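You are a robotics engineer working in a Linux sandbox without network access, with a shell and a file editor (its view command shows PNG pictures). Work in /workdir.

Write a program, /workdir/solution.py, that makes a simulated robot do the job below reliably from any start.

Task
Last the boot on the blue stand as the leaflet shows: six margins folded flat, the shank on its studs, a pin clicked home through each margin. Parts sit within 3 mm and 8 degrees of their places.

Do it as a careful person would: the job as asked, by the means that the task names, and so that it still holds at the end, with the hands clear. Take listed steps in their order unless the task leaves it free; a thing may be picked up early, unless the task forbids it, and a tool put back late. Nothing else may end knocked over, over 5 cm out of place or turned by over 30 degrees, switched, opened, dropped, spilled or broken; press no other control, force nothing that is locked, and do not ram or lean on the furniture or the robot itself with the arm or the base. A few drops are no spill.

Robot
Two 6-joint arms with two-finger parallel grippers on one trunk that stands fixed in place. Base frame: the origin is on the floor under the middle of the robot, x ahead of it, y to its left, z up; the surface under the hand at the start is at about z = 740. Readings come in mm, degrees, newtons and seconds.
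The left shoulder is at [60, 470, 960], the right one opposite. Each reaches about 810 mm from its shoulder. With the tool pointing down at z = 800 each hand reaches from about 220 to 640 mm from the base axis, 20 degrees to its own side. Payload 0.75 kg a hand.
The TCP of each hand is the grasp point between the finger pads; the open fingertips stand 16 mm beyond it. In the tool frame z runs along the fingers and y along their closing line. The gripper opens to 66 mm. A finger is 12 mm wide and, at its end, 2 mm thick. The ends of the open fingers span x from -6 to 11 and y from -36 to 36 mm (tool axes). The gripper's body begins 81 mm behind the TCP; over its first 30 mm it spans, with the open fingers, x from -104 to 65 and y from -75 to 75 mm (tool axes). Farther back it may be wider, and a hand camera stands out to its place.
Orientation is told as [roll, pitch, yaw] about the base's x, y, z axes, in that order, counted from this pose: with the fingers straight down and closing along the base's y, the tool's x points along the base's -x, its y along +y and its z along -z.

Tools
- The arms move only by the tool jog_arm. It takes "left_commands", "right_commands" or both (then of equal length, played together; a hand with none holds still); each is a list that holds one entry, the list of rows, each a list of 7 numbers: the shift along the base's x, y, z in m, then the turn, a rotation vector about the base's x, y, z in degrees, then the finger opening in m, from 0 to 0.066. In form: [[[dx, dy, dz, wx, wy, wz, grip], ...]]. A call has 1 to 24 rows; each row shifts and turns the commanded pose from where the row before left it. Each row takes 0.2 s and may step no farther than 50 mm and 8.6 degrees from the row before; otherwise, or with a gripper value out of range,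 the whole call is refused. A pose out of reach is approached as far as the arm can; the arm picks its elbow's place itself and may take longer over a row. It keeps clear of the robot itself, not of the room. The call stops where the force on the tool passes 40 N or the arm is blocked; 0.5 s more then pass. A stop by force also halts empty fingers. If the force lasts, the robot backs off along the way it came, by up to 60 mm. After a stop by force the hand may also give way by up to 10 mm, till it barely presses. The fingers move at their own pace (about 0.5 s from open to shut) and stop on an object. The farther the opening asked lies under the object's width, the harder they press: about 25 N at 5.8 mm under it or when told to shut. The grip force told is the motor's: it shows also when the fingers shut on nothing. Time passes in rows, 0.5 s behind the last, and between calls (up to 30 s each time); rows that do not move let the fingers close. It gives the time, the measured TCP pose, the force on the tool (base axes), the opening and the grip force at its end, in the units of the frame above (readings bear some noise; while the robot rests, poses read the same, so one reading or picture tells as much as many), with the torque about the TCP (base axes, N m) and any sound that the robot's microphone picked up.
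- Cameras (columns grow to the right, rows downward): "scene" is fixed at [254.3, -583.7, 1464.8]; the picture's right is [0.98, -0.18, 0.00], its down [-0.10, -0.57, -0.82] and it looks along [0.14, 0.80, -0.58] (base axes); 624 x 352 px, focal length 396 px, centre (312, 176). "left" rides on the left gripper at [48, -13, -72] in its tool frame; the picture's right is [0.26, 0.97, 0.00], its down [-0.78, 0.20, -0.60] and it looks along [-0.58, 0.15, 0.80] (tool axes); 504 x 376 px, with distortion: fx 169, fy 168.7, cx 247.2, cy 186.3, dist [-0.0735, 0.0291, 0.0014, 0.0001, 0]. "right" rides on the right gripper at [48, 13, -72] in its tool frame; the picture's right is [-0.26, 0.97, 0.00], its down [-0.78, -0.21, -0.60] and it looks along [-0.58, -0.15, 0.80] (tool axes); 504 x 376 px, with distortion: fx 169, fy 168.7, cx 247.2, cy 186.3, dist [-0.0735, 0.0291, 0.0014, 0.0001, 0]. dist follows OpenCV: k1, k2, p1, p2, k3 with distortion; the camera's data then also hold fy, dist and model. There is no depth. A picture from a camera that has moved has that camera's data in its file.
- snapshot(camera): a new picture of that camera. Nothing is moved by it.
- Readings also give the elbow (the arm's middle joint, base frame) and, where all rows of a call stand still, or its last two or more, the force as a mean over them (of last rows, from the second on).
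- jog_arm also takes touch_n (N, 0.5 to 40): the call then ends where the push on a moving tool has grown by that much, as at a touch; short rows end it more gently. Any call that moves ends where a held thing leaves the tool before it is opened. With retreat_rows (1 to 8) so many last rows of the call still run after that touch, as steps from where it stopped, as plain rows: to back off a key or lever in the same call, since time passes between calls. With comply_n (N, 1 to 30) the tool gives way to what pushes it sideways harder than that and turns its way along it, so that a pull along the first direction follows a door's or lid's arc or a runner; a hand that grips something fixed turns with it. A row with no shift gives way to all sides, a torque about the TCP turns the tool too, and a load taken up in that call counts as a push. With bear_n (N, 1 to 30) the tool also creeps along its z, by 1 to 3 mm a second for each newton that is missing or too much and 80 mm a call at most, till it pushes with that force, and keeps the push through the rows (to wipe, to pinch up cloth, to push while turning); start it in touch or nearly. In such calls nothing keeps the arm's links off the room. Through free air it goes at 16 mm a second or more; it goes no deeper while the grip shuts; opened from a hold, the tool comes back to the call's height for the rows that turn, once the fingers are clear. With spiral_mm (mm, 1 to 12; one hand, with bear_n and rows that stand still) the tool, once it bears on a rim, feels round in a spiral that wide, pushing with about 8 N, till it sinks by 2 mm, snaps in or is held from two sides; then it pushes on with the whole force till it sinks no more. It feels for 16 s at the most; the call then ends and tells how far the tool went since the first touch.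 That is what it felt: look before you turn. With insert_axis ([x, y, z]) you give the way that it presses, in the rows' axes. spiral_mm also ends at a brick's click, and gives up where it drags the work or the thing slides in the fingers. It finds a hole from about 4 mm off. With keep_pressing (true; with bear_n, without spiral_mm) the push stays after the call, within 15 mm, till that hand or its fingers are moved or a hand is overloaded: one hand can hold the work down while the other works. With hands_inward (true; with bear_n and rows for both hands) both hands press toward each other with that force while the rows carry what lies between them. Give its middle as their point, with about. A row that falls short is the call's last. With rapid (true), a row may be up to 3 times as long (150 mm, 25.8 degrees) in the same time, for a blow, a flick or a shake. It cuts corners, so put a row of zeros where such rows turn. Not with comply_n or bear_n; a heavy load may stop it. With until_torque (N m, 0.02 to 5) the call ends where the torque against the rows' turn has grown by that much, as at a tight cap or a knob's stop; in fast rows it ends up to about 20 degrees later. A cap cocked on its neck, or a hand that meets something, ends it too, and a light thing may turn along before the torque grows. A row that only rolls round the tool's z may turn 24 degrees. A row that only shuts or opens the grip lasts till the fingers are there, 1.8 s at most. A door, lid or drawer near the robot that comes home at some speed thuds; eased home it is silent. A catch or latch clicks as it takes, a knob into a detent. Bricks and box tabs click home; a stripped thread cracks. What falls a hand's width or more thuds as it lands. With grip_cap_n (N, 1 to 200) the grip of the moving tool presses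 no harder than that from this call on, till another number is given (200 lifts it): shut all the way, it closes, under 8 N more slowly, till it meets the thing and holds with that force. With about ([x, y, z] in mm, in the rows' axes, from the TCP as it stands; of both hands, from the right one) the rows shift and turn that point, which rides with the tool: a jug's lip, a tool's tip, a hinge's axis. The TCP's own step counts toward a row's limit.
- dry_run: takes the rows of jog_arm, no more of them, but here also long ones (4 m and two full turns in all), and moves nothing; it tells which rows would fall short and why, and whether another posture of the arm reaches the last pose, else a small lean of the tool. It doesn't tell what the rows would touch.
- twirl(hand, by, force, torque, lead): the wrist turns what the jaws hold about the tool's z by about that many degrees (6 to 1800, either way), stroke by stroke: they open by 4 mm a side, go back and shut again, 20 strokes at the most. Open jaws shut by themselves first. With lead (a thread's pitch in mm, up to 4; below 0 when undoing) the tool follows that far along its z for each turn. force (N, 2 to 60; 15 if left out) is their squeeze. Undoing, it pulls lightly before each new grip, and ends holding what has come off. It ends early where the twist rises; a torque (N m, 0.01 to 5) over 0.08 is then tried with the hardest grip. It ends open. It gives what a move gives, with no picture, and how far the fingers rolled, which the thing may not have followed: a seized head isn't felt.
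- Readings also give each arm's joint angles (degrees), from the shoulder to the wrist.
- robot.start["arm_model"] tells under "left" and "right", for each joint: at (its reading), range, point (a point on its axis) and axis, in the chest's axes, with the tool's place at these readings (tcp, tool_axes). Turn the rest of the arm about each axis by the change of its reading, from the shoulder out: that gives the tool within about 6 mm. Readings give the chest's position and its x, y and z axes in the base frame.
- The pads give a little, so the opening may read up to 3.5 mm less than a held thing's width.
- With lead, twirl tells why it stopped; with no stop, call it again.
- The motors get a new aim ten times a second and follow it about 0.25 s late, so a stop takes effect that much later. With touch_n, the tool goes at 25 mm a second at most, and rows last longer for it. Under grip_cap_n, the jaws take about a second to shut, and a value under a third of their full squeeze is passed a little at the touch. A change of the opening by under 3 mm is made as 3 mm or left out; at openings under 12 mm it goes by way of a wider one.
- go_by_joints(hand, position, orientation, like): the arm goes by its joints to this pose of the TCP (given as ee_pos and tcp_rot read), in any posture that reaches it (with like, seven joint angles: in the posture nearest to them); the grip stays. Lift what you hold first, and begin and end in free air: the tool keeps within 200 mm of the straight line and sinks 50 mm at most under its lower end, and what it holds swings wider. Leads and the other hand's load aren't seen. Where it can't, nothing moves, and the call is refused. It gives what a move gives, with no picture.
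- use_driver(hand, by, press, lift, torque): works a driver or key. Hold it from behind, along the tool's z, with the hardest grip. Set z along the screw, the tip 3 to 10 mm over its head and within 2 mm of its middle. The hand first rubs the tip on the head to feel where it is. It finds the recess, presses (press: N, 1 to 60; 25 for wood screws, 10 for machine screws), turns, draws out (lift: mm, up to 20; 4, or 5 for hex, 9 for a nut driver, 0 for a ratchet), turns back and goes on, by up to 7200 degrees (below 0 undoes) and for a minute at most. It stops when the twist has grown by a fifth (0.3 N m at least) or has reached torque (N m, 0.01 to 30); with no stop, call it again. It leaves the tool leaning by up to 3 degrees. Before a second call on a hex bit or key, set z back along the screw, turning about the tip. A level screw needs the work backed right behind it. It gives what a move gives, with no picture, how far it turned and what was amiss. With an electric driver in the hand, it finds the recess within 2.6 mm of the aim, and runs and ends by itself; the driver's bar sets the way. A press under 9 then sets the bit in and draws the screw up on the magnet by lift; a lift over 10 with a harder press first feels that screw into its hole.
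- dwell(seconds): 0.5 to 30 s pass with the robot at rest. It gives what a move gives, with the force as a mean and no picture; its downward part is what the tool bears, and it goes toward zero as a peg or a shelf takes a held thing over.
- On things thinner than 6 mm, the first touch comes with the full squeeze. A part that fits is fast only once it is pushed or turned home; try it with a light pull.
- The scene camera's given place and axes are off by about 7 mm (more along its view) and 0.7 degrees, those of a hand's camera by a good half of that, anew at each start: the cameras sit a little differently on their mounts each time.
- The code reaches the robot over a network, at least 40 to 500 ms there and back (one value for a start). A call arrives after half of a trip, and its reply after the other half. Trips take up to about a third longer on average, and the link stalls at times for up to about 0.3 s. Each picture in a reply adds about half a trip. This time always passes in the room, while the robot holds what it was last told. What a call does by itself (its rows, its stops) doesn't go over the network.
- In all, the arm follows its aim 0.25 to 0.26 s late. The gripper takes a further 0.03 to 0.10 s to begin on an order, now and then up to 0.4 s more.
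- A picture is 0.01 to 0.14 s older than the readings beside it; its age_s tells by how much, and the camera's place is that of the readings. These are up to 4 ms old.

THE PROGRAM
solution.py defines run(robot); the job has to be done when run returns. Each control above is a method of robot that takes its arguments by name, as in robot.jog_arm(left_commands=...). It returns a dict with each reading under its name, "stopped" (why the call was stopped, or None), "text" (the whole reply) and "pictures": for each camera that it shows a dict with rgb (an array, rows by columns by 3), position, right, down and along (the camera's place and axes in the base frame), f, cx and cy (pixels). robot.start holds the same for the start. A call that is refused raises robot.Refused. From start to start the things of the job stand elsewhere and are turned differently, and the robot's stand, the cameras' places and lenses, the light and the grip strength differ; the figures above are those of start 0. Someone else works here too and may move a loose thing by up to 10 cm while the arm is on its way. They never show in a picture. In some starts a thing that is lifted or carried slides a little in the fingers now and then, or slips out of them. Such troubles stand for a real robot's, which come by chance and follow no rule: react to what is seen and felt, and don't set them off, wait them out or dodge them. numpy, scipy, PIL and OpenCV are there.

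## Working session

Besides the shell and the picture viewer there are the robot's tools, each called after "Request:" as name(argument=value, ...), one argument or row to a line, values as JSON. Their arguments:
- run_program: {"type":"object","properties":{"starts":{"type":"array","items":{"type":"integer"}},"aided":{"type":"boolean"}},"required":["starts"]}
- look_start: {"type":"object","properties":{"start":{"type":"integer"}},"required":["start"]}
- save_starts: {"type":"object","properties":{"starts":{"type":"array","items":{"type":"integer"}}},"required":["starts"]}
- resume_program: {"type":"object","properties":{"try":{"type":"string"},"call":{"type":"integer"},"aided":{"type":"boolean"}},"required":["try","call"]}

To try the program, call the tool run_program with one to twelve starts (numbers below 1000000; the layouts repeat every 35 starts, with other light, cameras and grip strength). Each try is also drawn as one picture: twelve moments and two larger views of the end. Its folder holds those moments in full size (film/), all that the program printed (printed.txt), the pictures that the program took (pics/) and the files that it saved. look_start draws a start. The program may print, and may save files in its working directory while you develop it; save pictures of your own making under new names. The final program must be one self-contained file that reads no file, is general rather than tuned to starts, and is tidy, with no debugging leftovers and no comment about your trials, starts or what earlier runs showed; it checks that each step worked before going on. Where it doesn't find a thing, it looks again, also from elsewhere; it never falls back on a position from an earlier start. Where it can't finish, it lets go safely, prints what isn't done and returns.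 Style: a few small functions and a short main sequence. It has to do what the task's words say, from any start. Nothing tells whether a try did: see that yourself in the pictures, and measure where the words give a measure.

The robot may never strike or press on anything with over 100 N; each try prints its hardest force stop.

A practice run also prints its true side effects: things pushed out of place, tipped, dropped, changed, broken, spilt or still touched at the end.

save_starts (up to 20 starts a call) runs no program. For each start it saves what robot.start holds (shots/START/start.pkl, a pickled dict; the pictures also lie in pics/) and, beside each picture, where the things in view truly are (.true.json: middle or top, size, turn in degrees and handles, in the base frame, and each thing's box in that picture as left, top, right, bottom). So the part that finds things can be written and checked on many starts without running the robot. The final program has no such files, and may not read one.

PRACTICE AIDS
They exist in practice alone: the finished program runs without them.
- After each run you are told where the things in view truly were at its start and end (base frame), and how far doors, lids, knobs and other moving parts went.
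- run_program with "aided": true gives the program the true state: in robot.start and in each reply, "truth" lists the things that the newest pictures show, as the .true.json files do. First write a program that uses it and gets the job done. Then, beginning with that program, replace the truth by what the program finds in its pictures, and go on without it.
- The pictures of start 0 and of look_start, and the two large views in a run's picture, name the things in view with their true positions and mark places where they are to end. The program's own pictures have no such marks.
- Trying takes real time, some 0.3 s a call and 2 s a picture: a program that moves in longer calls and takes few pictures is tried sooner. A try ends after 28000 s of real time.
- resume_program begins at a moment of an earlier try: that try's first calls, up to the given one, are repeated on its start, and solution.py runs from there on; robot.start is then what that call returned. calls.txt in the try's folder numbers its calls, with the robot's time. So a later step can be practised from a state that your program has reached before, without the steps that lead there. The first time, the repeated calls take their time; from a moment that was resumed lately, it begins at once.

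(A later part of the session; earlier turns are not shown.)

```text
truly, parts that move: near ball margin turns from 0 (shut) to 80 (open) degrees: 77.9 at the start, -0 to 77.9 on the way, -0 at the end; near waist margin turns from 0 (shut) to 80 (open) degrees: 75.9 at the start, -0 to 75.9 on the way, -0 at the end; near heel margin turns from 0 (shut) to 80 (open) degrees: 77.1 at the start, -0 to 77.1 on the way, -0 at the end; far ball margin turns from 0 (shut) to 80 (open) degrees: 76.6 at the start, -0 to 76.6 on the way, -0 at the end; far waist margin turns from 0 (shut) to 80 (open) degrees: 74.1 at the start, -0 to 74.1 on the way, -0 at the end; far heel margin turns from 0 (shut) to 80 (open) degrees: 74.5 at the start, -0 to 74.5 on the way, -0 at the end
gather, attempt 1: the pin is not where it was

start 1082: the program ran to its end; ended at 1120 s after 652 calls; force stops 0; side effects: none; picture: runs/058_start1082/film.png
truly, at the start (base frame, mm): steel shank middle [493.0, -70.0, 762.0], turned -90.0 degrees; red lasting pin middle [500.0, -203.0, 746.0], turned -87.0 degrees; red lasting pin middle [384.0, 76.0, 746.0], turned 63.0 degrees; red lasting pin middle [290.0, 50.0, 746.0], turned -156.0 degrees; red lasting pin middle [375.0, 129.0, 746.0], turned 46.0 degrees; red lasting pin middle [565.0, -50.0, 746.0], turned 121.0 degrees; red lasting pin middle [336.0, -186.0, 746.0], turned 16.0 degrees; near ball margin middle [424.0, 121.0, 926.0], turned to 77.9 degrees (shut 0.0, open 80.0); near waist margin middle [430.0, 174.0, 926.0], turned to 75.9 degrees (shut 0.0, open 80.0); near heel margin middle [434.0, 227.0, 926.0], turned to 77.1 degrees (shut 0.0, open 80.0); far ball margin middle [500.0, 121.0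, 926.0], turned to 76.6 degrees (shut 0.0, open 80.0); far waist margin middle [496.0, 174.0, 926.0], turned to 74.1 degrees (shut 0.0, open 80.0); far heel margin middle [492.0, 227.0, 926.0], turned to 74.5 degrees (shut 0.0, open 80.0); pin block middle [448.0, -70.0, 750.0], turned -90.0 degrees; orange heel lift middle [460.0, -320.0, 744.0], turned -88.0 degrees
truly, at the end (base frame, mm): steel shank middle [463.0, 193.0, 919.0], turned -89.0 degrees; red lasting pin middle [439.0, 174.0, 923.0], turned 103.0 degrees; red lasting pin middle [434.0, 121.0, 923.0], turned 91.0 degrees; red lasting pin middle [487.0, 174.0, 923.0], turned 125.0 degrees; red lasting pin middle [483.0, 227.0, 923.0], turned 92.0 degrees; red lasting pin middle [443.0, 227.0, 923.0], turned 76.0 degrees; red lasting pin middle [490.0, 121.0, 923.0], turned 103.0 degrees; near heel margin middle [441.0, 227.0, 917.0], turned to -0.0 degrees (shut 0.0, open 80.0); brown heel lift middle [369.0, -410.0, 744.0], turned -100.0 degrees; press bar middle [338.0, -595.0, 746.0], turned -90.0 degrees; far heel margin middle [485.0, 227.0, 917.0], turned to -0.0 degrees (shut 0.0, open 80.0); near waist margin middle [437.0, 173.0, 917.0], turned to -0.0 degrees (shut 0.0, open 80.0); orange heel lift middle [460.0, -320.0, 744.0], turned -88.0 degrees; far waist margin middle [489.0, 173.0, 917.0], turned to -0.0 degrees (shut 0.0, open 80.0); near ball margin middle [432.0, 121.0, 917.0], turned to -0.0 degrees (shut 0.0, open 80.0); cream heel lift middle [550.0, -411.0, 744.0], turned -100.0 degrees
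truly, parts that move: near ball margin turns from 0 (shut) to 80 (open) degrees: 77.9 at the start, -0 to 77.9 on the way, -0 at the end; near waist margin turns from 0 (shut) to 80 (open) degrees: 75.9 at the start, -0 to 75.9 on the way, -0 at the end; near heel margin turns from 0 (shut) to 80 (open) degrees: 77.1 at the start, -0 to 77.1 on the way, -0 at the end; far ball margin turns from 0 (shut) to 80 (open) degrees: 76.6 at the start, -0 to 76.6 on the way, -0 at the end; far waist margin turns from 0 (shut) to 80 (open) degrees: 74.1 at the start, -0 to 74.1 on the way, -0 at the end; far heel margin turns from 0 (shut) to 80 (open) degrees: 74.5 at the start, -0 to 74.5 on the way, -0 at the end
set_pin, attempt 1: the pin is not where it was

start 1083: the program ran to its end; ended at 1337 s after 732 calls; force stops 1, the hardest at 44 N; side effects: none; picture: runs/058_start1083/film.png
truly, at the start (base frame, mm): steel shank middle [509.0, -44.0, 762.0], turned -92.0 degrees; red lasting pin middle [415.0, -202.0, 746.0], turned 70.0 degrees; red lasting pin middle [314.0, 11.0, 746.0], turned -17.0 degrees; red lasting pin middle [323.0, -156.0, 746.0], turned -141.0 degrees; red lasting pin middle [485.0, -174.0, 746.0], turned -39.0 degrees; red lasting pin middle [566.0, -137.0, 746.0], turned 68.0 degrees; near ball margin middle [424.0, 121.0, 926.0], turned to 77.9 degrees (shut 0.0, open 80.0); near waist margin middle [430.0, 174.0, 926.0], turned to 75.9 degrees (shut 0.0, open 80.0); near heel margin middle [434.0, 227.0, 926.0], turned to 77.1 degrees (shut 0.0, open 80.0); far ball margin middle [500.0, 121.0, 926.0], turned to 76.6 degrees (shut 0.0, open 80.0); far waist margin middle [496.0, 174.0, 926.0], turned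 to 74.1 degrees (shut 0.0, open 80.0); far heel margin middle [492.0, 227.0, 926.0], turned to 74.5 degrees (shut 0.0, open 80.0); pin block middle [464.0, -43.0, 750.0], turned -92.0 degrees; orange heel lift middle [460.0, -320.0, 744.0], turned -88.0 degrees; brown heel lift middle [369.0, -410.0, 744.0], turned -100.0 degrees; black top piece middle [548.0, -320.0, 744.0], turned -98.0 degrees
truly, at the end (base frame, mm): steel shank middle [464.0, 193.0, 919.0], turned -90.0 degrees; red lasting pin middle [434.0, 121.0, 923.0], turned 98.0 degrees; red lasting pin middle [490.0, 122.0, 923.0], turned 102.0 degrees; red lasting pin middle [487.0, 174.0, 923.0], turned 106.0 degrees; red lasting pin middle [483.0, 227.0, 923.0], turned -2.0 degrees; red lasting pin middle [439.0, 174.0, 923.0], turned 69.0 degrees; red lasting pin middle [443.0, 227.0, 923.0], turned 122.0 degrees; near heel margin middle [441.0, 227.0, 917.0], turned to -0.0 degrees (shut 0.0, open 80.0); brown heel lift middle [369.0, -410.0, 744.0], turned -100.0 degrees; press bar middle [338.0, -595.0, 746.0], turned -90.0 degrees; far heel margin middle [485.0, 227.0, 917.0], turned to -0.0 degrees (shut 0.0, open 80.0); near waist margin middle [437.0, 173.0, 917.0], turned to -0.0 degrees (shut 0.0, open 80.0); orange heel lift middle [460.0, -320.0, 744.0], turned -88.0 degrees; far waist margin middle [489.0, 173.0, 917.0], turned to -0.0 degrees (shut 0.0, open 80.0); near ball margin middle [432.0, 121.0, 917.0], turned to -0.0 degrees (shut 0.0, open 80.0); cream heel lift middle [550.0, -411.0, 744.0], turned -100.0 degrees
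truly, parts that move: near ball margin turns from 0 (shut) to 80 (open) degrees: 77.9 at the start, -0 to 77.9 on the way, -0 at the end; near waist margin turns from 0 (shut) to 80 (open) degrees: 75.9 at the start, -0 to 75.9 on the way, -0 at the end; near heel margin turns from 0 (shut) to 80 (open) degrees: 77.1 at the start, -0 to 77.1 on the way, -0 at the end; far ball margin turns from 0 (shut) to 80 (open) degrees: 76.6 at the start, -0 to 76.6 on the way, -0 at the end; far waist margin turns from 0 (shut) to 80 (open) degrees: 74.1 at the start, -0 to 74.1 on the way, -0 at the end; far heel margin turns from 0 (shut) to 80 (open) degrees: 74.5 at the start, -0 to 74.5 on the way, -0 at the end

start 1084: the program ran to its end; ended at 1206 s after 647 calls; force stops 0; side effects: none; picture: runs/058_start1084/film.png
truly, at the start (base frame, mm): steel shank middle [443.0, -220.0, 762.0], turned -90.0 degrees; red lasting pin middle [320.0, -29.0, 746.0], turned -4.0 degrees; red lasting pin middle [557.0, -107.0, 746.0], turned 103.0 degrees; red lasting pin middle [337.0, -307.0, 746.0], turned -9.0 degrees; red lasting pin middle [274.0, -134.0, 746.0], turned -155.0 degrees; red lasting pin middle [340.0, -135.0, 746.0], turned 63.0 degrees; red lasting pin middle [551.0, -249.0, 746.0], turned 35.0 degrees; near waist margin middle [380.0, 24.0, 926.0], turned to 75.9 degrees (shut 0.0, open 80.0); near heel margin middle [384.0, 77.0, 926.0], turned to 77.1 degrees (shut 0.0, open 80.0); near ball margin middle [374.0, -29.0, 926.0], turned to 77.9 degrees (shut 0.0, open 80.0); far heel margin middle [442.0, 77.0, 926.0], turned to 74.5 degrees (shut 0.0, open 80.0); far waist margin middle [446.0, 24.0, 926.0], turned to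 74.1 degrees (shut 0.0, open 80.0); far ball margin middle [450.0, -29.0, 926.0], turned to 76.6 degrees (shut 0.0, open 80.0); pin block middle [398.0, -220.0, 750.0], turned -90.0 degrees; orange heel lift middle [410.0, -470.0, 744.0], turned -88.0 degrees
truly, at the end (base frame, mm): steel shank middle [414.0, 43.0, 919.0], turned -90.0 degrees; red lasting pin middle [437.0, 25.0, 923.0], turned 61.0 degrees; red lasting pin middle [393.0, 77.0, 923.0], turned 91.0 degrees; red lasting pin middle [433.0, 77.0, 923.0], turned 97.0 degrees; red lasting pin middle [440.0, -29.0, 923.0], turned 131.0 degrees; red lasting pin middle [384.0, -29.0, 923.0], turned 44.0 degrees; red lasting pin middle [389.0, 24.0, 923.0], turned 99.0 degrees; orange flannel middle [354.0, 409.0, 759.0], its own corners [[268.0, 405.0, 741.0], [362.0, 341.0, 742.0], [458.0, 408.0, 742.0], [292.0, 497.0, 745.0]], 30% lying open; brown heel lift middle [319.0, -560.0, 744.0], turned -100.0 degrees; orange heel lift middle [410.0, -470.0, 744.0], turned -88.0 degrees; black top piece middle [498.0, -470.0, 744.0], turned -98.0 degrees; cream heel lift middle [500.0, -561.0, 744.0], turned -100.0 degrees; pin block middle [398.0, -220.0, 750.0], turned -90.0 degrees; near heel margin middle [391.0, 77.0, 917.0], turned to -0.0 degrees (shut 0.0, open 80.0); press bar middle [288.0, -745.0, 746.0], turned -90.0 degrees; far heel margin middle [435.0, 77.0, 917.0], turned to -0.0 degrees (shut 0.0, open 80.0)
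truly, parts that move: near waist margin turns from 0 (shut) to 80 (open) degrees: 75.9 at the start, -0 to 75.9 on the way, -0 at the end; near heel margin turns from 0 (shut) to 80 (open) degrees: 77.1 at the start, -0 to 77.1 on the way, -0 at the end; near ball margin turns from 0 (shut) to 80 (open) degrees: 77.9 at the start, -0 to 77.9 on the way, -0 at the end; far heel margin turns from 0 (shut) to 80 (open) degrees: 74.5 at the start, -0 to 74.5 on the way, -0 at the end; far waist margin turns from 0 (shut) to 80 (open) degrees: 74.1 at the start, -0 to 74.1 on the way, -0 at the end; far ball margin turns from 0 (shut) to 80 (open) degrees: 76.6 at the start, -0 to 76.6 on the way, -0 at the end

start 1085: the program ran to its end; ended at 1068 s after 599 calls; force stops 0; side effects: none; picture: runs/058_start1085/film.png
truly, at the start (base frame, mm): steel shank middle [493.0, 30.0, 762.0], turned -90.0 degrees; red lasting pin middle [311.0, 7.0, 746.0], turned 82.0 degrees; red lasting pin middle [383.0, -58.0, 746.0], turned 104.0 degrees; red lasting pin middle [324.0, 117.0, 746.0], turned -60.0 degrees; red lasting pin middle [454.0, -105.0, 746.0], turned -177.0 degrees; red lasting pin middle [297.0, 186.0, 746.0], turned 150.0 degrees; near heel margin middle [434.0, 327.0, 926.0], turned to 77.1 degrees (shut 0.0, open 80.0); near waist margin middle [430.0, 274.0, 926.0], turned to 75.9 degrees (shut 0.0, open 80.0); far waist margin middle [496.0, 274.0, 926.0], turned to 74.1 degrees (shut 0.0, open 80.0); near ball margin middle [424.0, 221.0, 926.0], turned to 77.9 degrees (shut 0.0, open 80.0); far ball margin middle [500.0, 221.0, 926.0], turned to 76.6 degrees (shut 0.0, open 80.0); pin block middle [448.0, 30.0, 750.0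], turned -90.0 degrees; orange heel lift middle [460.0, -220.0, 744.0], turned -88.0 degrees; brown heel lift middle [369.0, -310.0, 744.0], turned -100.0 degrees; orange flannel middle [405.0, 659.0, 759.0], its own corners [[319.0, 655.0, 741.0], [412.0, 591.0, 742.0], [508.0, 658.0, 742.0], [342.0, 747.0, 745.0]], 30% lying open
truly, at the end (base frame, mm): steel shank middle [463.0, 294.0, 919.0], turned 90.0 degrees; red lasting pin middle [487.0, 274.0, 923.0], turned 58.0 degrees; red lasting pin middle [434.0, 221.0, 923.0], turned 150.0 degrees; red lasting pin middle [439.0, 274.0, 923.0], turned 127.0 degrees; red lasting pin middle [483.0, 327.0, 923.0], turned 137.0 degrees; red lasting pin middle [443.0, 326.0, 923.0], turned -8.0 degrees; red lasting pin middle [490.0, 221.0, 923.0], turned 92.0 degrees; near heel margin middle [441.0, 327.0, 917.0], turned to -0.0 degrees (shut 0.0, open 80.0); far heel margin middle [486.0, 327.0, 917.0], turned to -0.0 degrees (shut 0.0, open 80.0); near waist margin middle [437.0, 273.0, 917.0], turned to -0.0 degrees (shut 0.0, open 80.0); far waist margin middle [489.0, 273.0, 917.0], turned to -0.0 degrees (shut 0.0, open 80.0); near ball margin middle [432.0, 221.0, 917.0], turned to -0.0 degrees (shut 0.0, open 80.0); press bar middle [338.0, -495.0, 746.0], turned -90.0 degrees; far ball margin middle [493.0, 221.0, 917.0], turned to -0.0 degrees (shut 0.0, open 80.0); orange flannel middle [405.0, 659.0, 759.0], its own corners [[319.0, 655.0, 741.0], [412.0, 591.0, 742.0], [508.0, 658.0, 742.0], [342.0, 747.0, 745.0]], 30% lying open; brown heel lift middle [369.0, -310.0, 744.0], turned -100.0 degrees
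truly, parts that move: near heel margin turns from 0 (shut) to 80 (open) degrees: 77.1 at the start, -0 to 77.1 on the way, -0 at the end; near waist margin turns from 0 (shut) to 80 (open) degrees: 75.9 at the start, -0 to 75.9 on the way, -0 at the end; far waist margin turns from 0 (shut) to 80 (open) degrees: 74.1 at the start, -0 to 74.1 on the way, -0 at the end; near ball margin turns from 0 (shut) to 80 (open) degrees: 77.9 at the start, -0 to 77.9 on the way, -0 at the end; far ball margin turns from 0 (shut) to 80 (open) degrees: 76.6 at the start, -0 to 76.6 on the way, -0 at the end; far heel margin turns from 0 (shut) to 80 (open) degrees: 74.5 at the start, -0 to 74.5 on the way, -0 at the end
set_pin, attempt 1: a pin is not plain to see

start 1086: the program ran to its end; ended at 1220 s after 649 calls; force stops 0; side effects: none; picture: runs/058_start1086/film.png
truly, at the start (base frame, mm): steel shank middle [400.0, 52.0, 762.0], turned -68.0 degrees; red lasting pin middle [528.0, -72.0, 746.0], turned 35.0 degrees; red lasting pin middle [402.0, -85.0, 746.0], turned 10.0 degrees; red lasting pin middle [443.0, 55.0, 746.0], turned 11.0 degrees; red lasting pin middle [561.0, 85.0, 746.0], turned 72.0 degrees; red lasting pin middle [325.0, 103.0, 746.0], turned 66.0 degrees; red lasting pin middle [529.0, 36.0, 746.0], turned -57.0 degrees; near ball margin middle [424.0, 221.0, 926.0], turned to 77.9 degrees (shut 0.0, open 80.0); near waist margin middle [430.0, 274.0, 926.0], turned to 75.9 degrees (shut 0.0, open 80.0); near heel margin middle [434.0, 327.0, 926.0], turned to 77.1 degrees (shut 0.0, open 80.0); far waist margin middle [496.0, 274.0, 926.0], turned to 74.1 degrees (shut 0.0, open 80.0); far ball margin middle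 [500.0, 221.0, 926.0], turned to 76.6 degrees (shut 0.0, open 80.0); far heel margin middle [492.0, 327.0, 926.0], turned to 74.5 degrees (shut 0.0, open 80.0); pin block middle [359.0, 34.0, 750.0], turned -68.0 degrees; orange heel lift middle [460.0, -220.0, 744.0], turned -88.0 degrees; brown heel lift middle [369.0, -310.0, 744.0], turned -100.0 degrees
truly, at the end (base frame, mm): steel shank middle [463.0, 294.0, 919.0], turned 90.0 degrees; red lasting pin middle [443.0, 327.0, 923.0], turned 79.0 degrees; red lasting pin middle [434.0, 221.0, 923.0], turned 99.0 degrees; red lasting pin middle [439.0, 274.0, 923.0], turned 151.0 degrees; red lasting pin middle [491.0, 221.0, 923.0], turned 80.0 degrees; red lasting pin middle [487.0, 274.0, 923.0], turned 83.0 degrees; red lasting pin middle [483.0, 327.0, 923.0], turned 52.0 degrees; near heel margin middle [441.0, 327.0, 917.0], turned to -0.0 degrees (shut 0.0, open 80.0); far heel margin middle [486.0, 327.0, 917.0], turned to -0.0 degrees (shut 0.0, open 80.0); near waist margin middle [437.0, 273.0, 917.0], turned to -0.0 degrees (shut 0.0, open 80.0); far waist margin middle [489.0, 273.0, 917.0], turned to -0.0 degrees (shut 0.0, open 80.0); near ball margin middle [432.0, 221.0, 917.0], turned to -0.0 degrees (shut 0.0, open 80.0); press bar middle [338.0, -495.0, 746.0], turned -90.0 degrees; far ball margin middle [493.0, 221.0, 917.0], turned to -0.0 degrees (shut 0.0, open 80.0); orange flannel middle [405.0, 659.0, 759.0], its own corners [[319.0, 655.0, 741.0], [412.0, 591.0, 742.0], [508.0, 658.0, 742.0], [342.0, 747.0, 745.0]], 30% lying open; brown heel lift middle [369.0, -310.0, 744.0], turned -100.0 degrees
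truly, parts that move: near ball margin turns from 0 (shut) to 80 (open) degrees: 77.9 at the start, -0 to 77.9 on the way, -0 at the end; near waist margin turns from 0 (shut) to 80 (open) degrees: 75.9 at the start, -0 to 75.9 on the way, -0 at the end; near heel margin turns from 0 (shut) to 80 (open) degrees: 77.1 at the start, -0 to 77.1 on the way, -0 at the end; far waist margin turns from 0 (shut) to 80 (open) degrees: 74.1 at the start, -0 to 74.1 on the way, -0 at the end; far ball margin turns from 0 (shut) to 80 (open) degrees: 76.6 at the start, -0 to 76.6 on the way, -0 at the end; far heel margin turns from 0 (shut) to 80 (open) degrees: 74.5 at the start, -0 to 74.5 on the way, -0 at the end
set_pin, attempt 1: a pin is not plain to see
```

```bash
cd /workdir && cmp solution.py final_v4.py && echo same && cat dev/ribs.py && python3 dev/ribs.py 058; ls runs | tail -15
```

```text
same
# the middle one of the three last sole pictures of each try, cropped
import json,glob,os,sys,cv2,numpy as np
ims=[]
for run in [r for p in sys.argv[1:] for r in sorted(glob.glob('/workdir/runs/%s*'%p))]:
    for f in sorted(glob.glob(run+'/pics/*left.json'),key=lambda f:-int(os.path.basename(f).split('_')[0])):
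        j=json.load(open(f)); im=cv2.imread(f[:-5]+'.png'); c=im[110:250,170:340].astype(int)
        if 1030<j['position'][2]<1070 and j['right'][1]>0.75 and (c.min(2)>150).mean()>0.08 and ((c[...,2]-c[...,1])>50).mean()>0.01:
            im=cv2.resize(im[65:175,150:360],None,fx=1.5,fy=1.5,interpolation=cv2.INTER_CUBIC)
            cv2.putText(im,run[-4:]+' '+os.path.basename(f)[:-10],(2,14),0,.5,(0,255,255),1); ims.append(im); break
    else: print('none',run)
while len(ims)%4: ims.append(0*ims[0])
cv2.imwrite('/workdir/v/b.png',np.vstack([np.hstack(ims[i:i+4]) for i in range(0,len(ims),4)]))
none /workdir/runs/058_start1084
057_start2047
057_start2048
057_start2049
058_start1075
058_start1076
058_start1077
058_start1078
058_start1079
058_start1080
058_start1081
058_start1082
058_start1083
058_start1084
058_start1085
058_start1086
```

View /workdir/v/b.png

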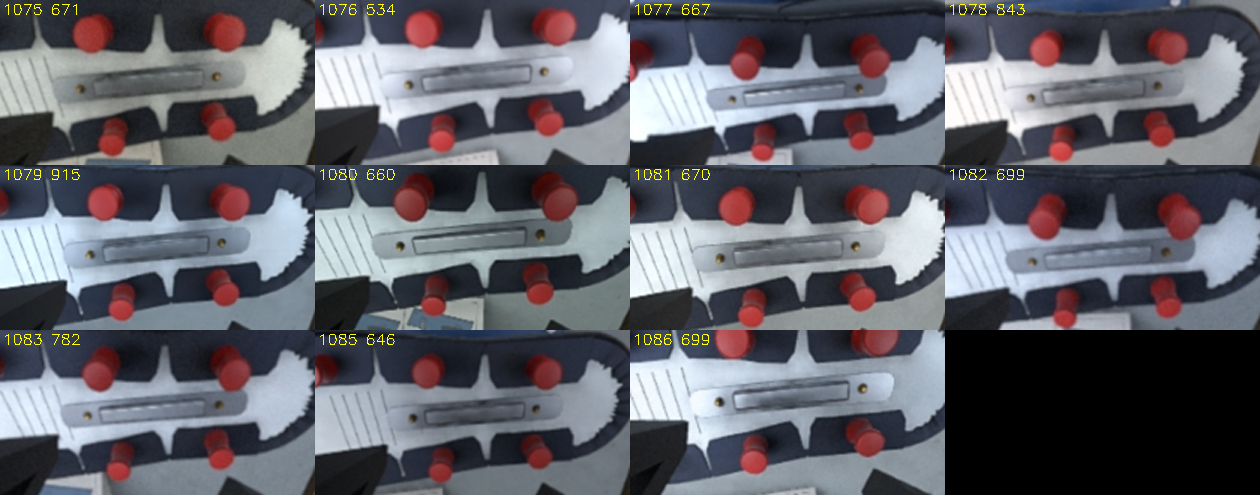

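```bash
cd /workdir && cat dev/lastboot.py; ls runs/058_start1084; for s in 1075 1078 1083 1084; do echo == $s; cat runs/058_start$s/printed.txt | cut -c1-200 | tail -20; done
```

```text
# the last close pictures of the sole in the given tries
import json,glob,os,sys,cv2,numpy as np
rows=[]
for arg in sys.argv[1:]:
    run,P=arg.split(':'); P=np.array(eval(P),float); ims=[]
    for f in sorted(glob.glob('/workdir/runs/%s/pics/*left.json'%run),key=lambda f:-int(os.path.basename(f).split('_')[0])):
        j=json.load(open(f)); R=np.array([j['right'],j['down'],j['along']]); l=R@(P-j['position'])
        if 100<np.linalg.norm(l)<200 and abs(l[0])<50 and l[2]>80:
            im=cv2.imread(f[:-5]+'.png')[40:280,100:400]; im=cv2.resize(im,None,fx=1.4,fy=1.4,interpolation=cv2.INTER_CUBIC)
            cv2.putText(im,run+' '+os.path.basename(f)[:-10],(2,14),0,.5,(0,255,255),1); ims.append(im)
        if len(ims)==3: break
    rows.append(np.hstack(ims))
cv2.imwrite('/workdir/v/b.png',np.vstack(rows))
calls.txt
film
film.png
pics
printed.txt
solution.py
== 1075
set_pin, attempt 1: the pin has slipped
== 1078
gather, attempt 1: the shank has slipped
== 1083
== 1084
```

View /workdir/runs/058_start1084/film.png

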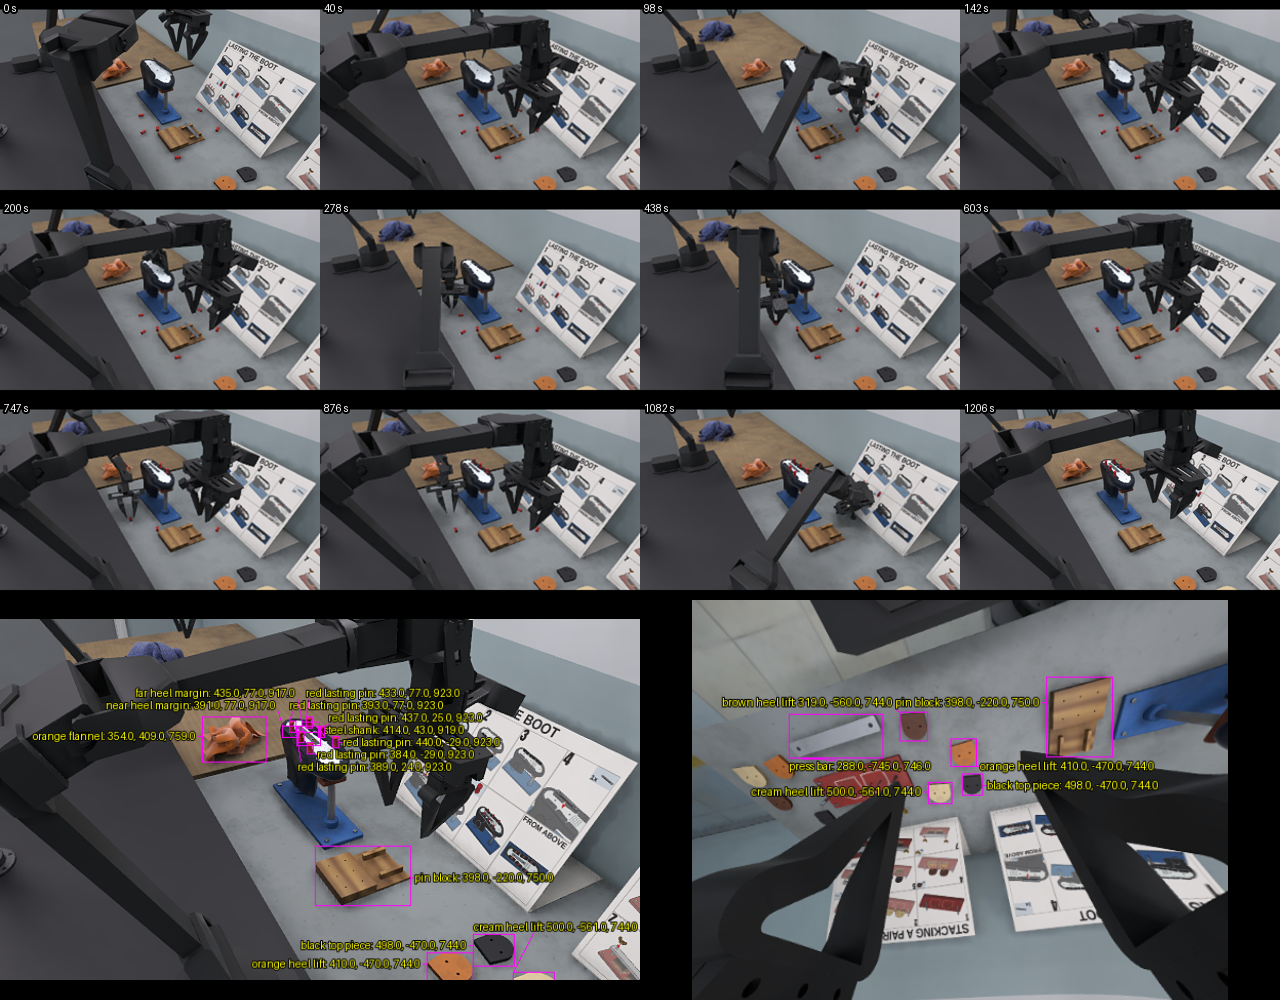

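```bash
cd /workdir && for s in 1075 1083 1078; do echo == $s; grep -n -i -E "stop|force|left the|slip" runs/058_start$s/calls.txt | cut -c1-260 | head -20; done; head -5 runs/058_start1075/calls.txt | cut -c1-300; ls runs/058_start1084/pics | tail -12; cat runs/058_start10*/printed.txt
```

```text
== 1075
== 1083
== 1078
1 3.8 s jog_arm
2 6.4 s jog_arm
3 6.5 s snapshot
4 9.9 s jog_arm
5 10.0 s snapshot
659_left.json
659_left.png
675_left.json
675_left.png
687_left.json
687_left.png
696_left.json
696_left.png
698_left.json
698_left.png
700_left.json
700_left.png
set_pin, attempt 1: the pin has slipped
gather, attempt 1: the shank has slipped
set_pin, attempt 1: a pin is not plain to see
set_pin, attempt 1: the pin does not go in
gather, attempt 1: the pin is not where it was
set_pin, attempt 1: the pin is not where it was
set_pin, attempt 1: a pin is not plain to see
set_pin, attempt 1: a pin is not plain to see
```

```bash
cd /workdir && python3 dev/lastboot.py "058_start1084:[414,43,916]"
```

```text
(no output)
```

View /workdir/v/b.png

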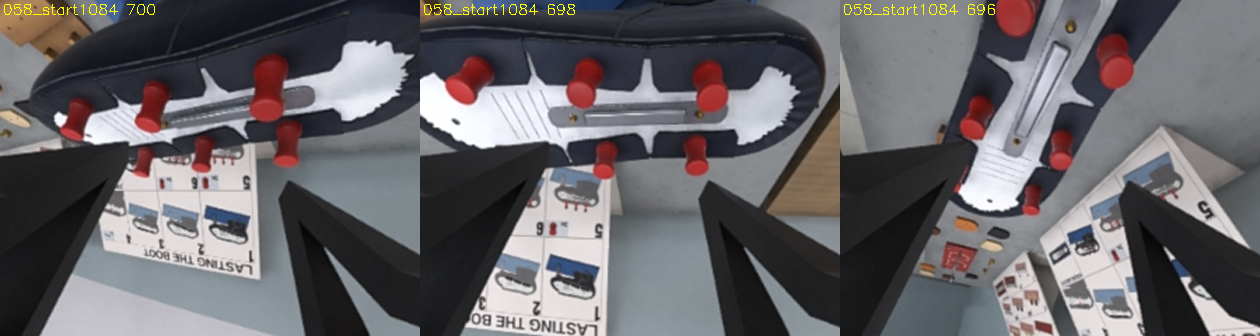

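```bash
cd /workdir && for d in runs/058_*; do cmp -s solution.py $d/solution.py && echo -n "ok " || echo -n "DIFF "; done; echo; python3 -m py_compile solution.py && echo compiles; grep -n -E "open\(|imread|imwrite|pickle|truth|np\.load|np\.save|TODO|debug" solution.py; grep -n -E "^(import|from) " solution.py; grep -n "print(" solution.py; sed -n '/^def run/,$p' solution.py
```

```text
ok ok ok ok ok ok ok ok ok ok ok ok 
compiles
7:from collections import namedtuple
8:from heapq import heappop, heappush
9:from itertools import combinations, product
11:import cv2
12:import numpy as np
13:from scipy import linalg, ndimage, optimize
1763:            print('the pin in hole %d has clicked, but the last look does not show it' % (hole + 1))
1795:            print('%s, attempt %d: %s' % (step.__name__, attempt, trouble))
1821:        print('Stopped: %s. Not done: %s.' % (trouble, ', '.join(left_to_do(room)) or 'the last check'))
1825:        print('The hands are not parked, as %s.' % trouble)
def run(robot):
    room = Room(robot)
    try:
        persist(prepare, room, attempts=3)
        persist(fold_side, room, [0, 1, 2])
        persist(fold_side, room, [3, 4, 5])
        room.folded = True
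        persist(gather, room, attempts=13)
        persist(set_shank, room)
        for _ in range(6):
            persist(set_pin, room, attempts=12)
        inspect(room)
        if room.block_home:
            persist(return_block, room, attempts=2)
    except Exception as trouble:
        print('Stopped: %s. Not done: %s.' % (trouble, ', '.join(left_to_do(room)) or 'the last check'))
    try:
        persist(free_hands, room, attempts=3)
    except (Trouble, robot.Refused) as trouble:
        print('The hands are not parked, as %s.' % trouble)
```

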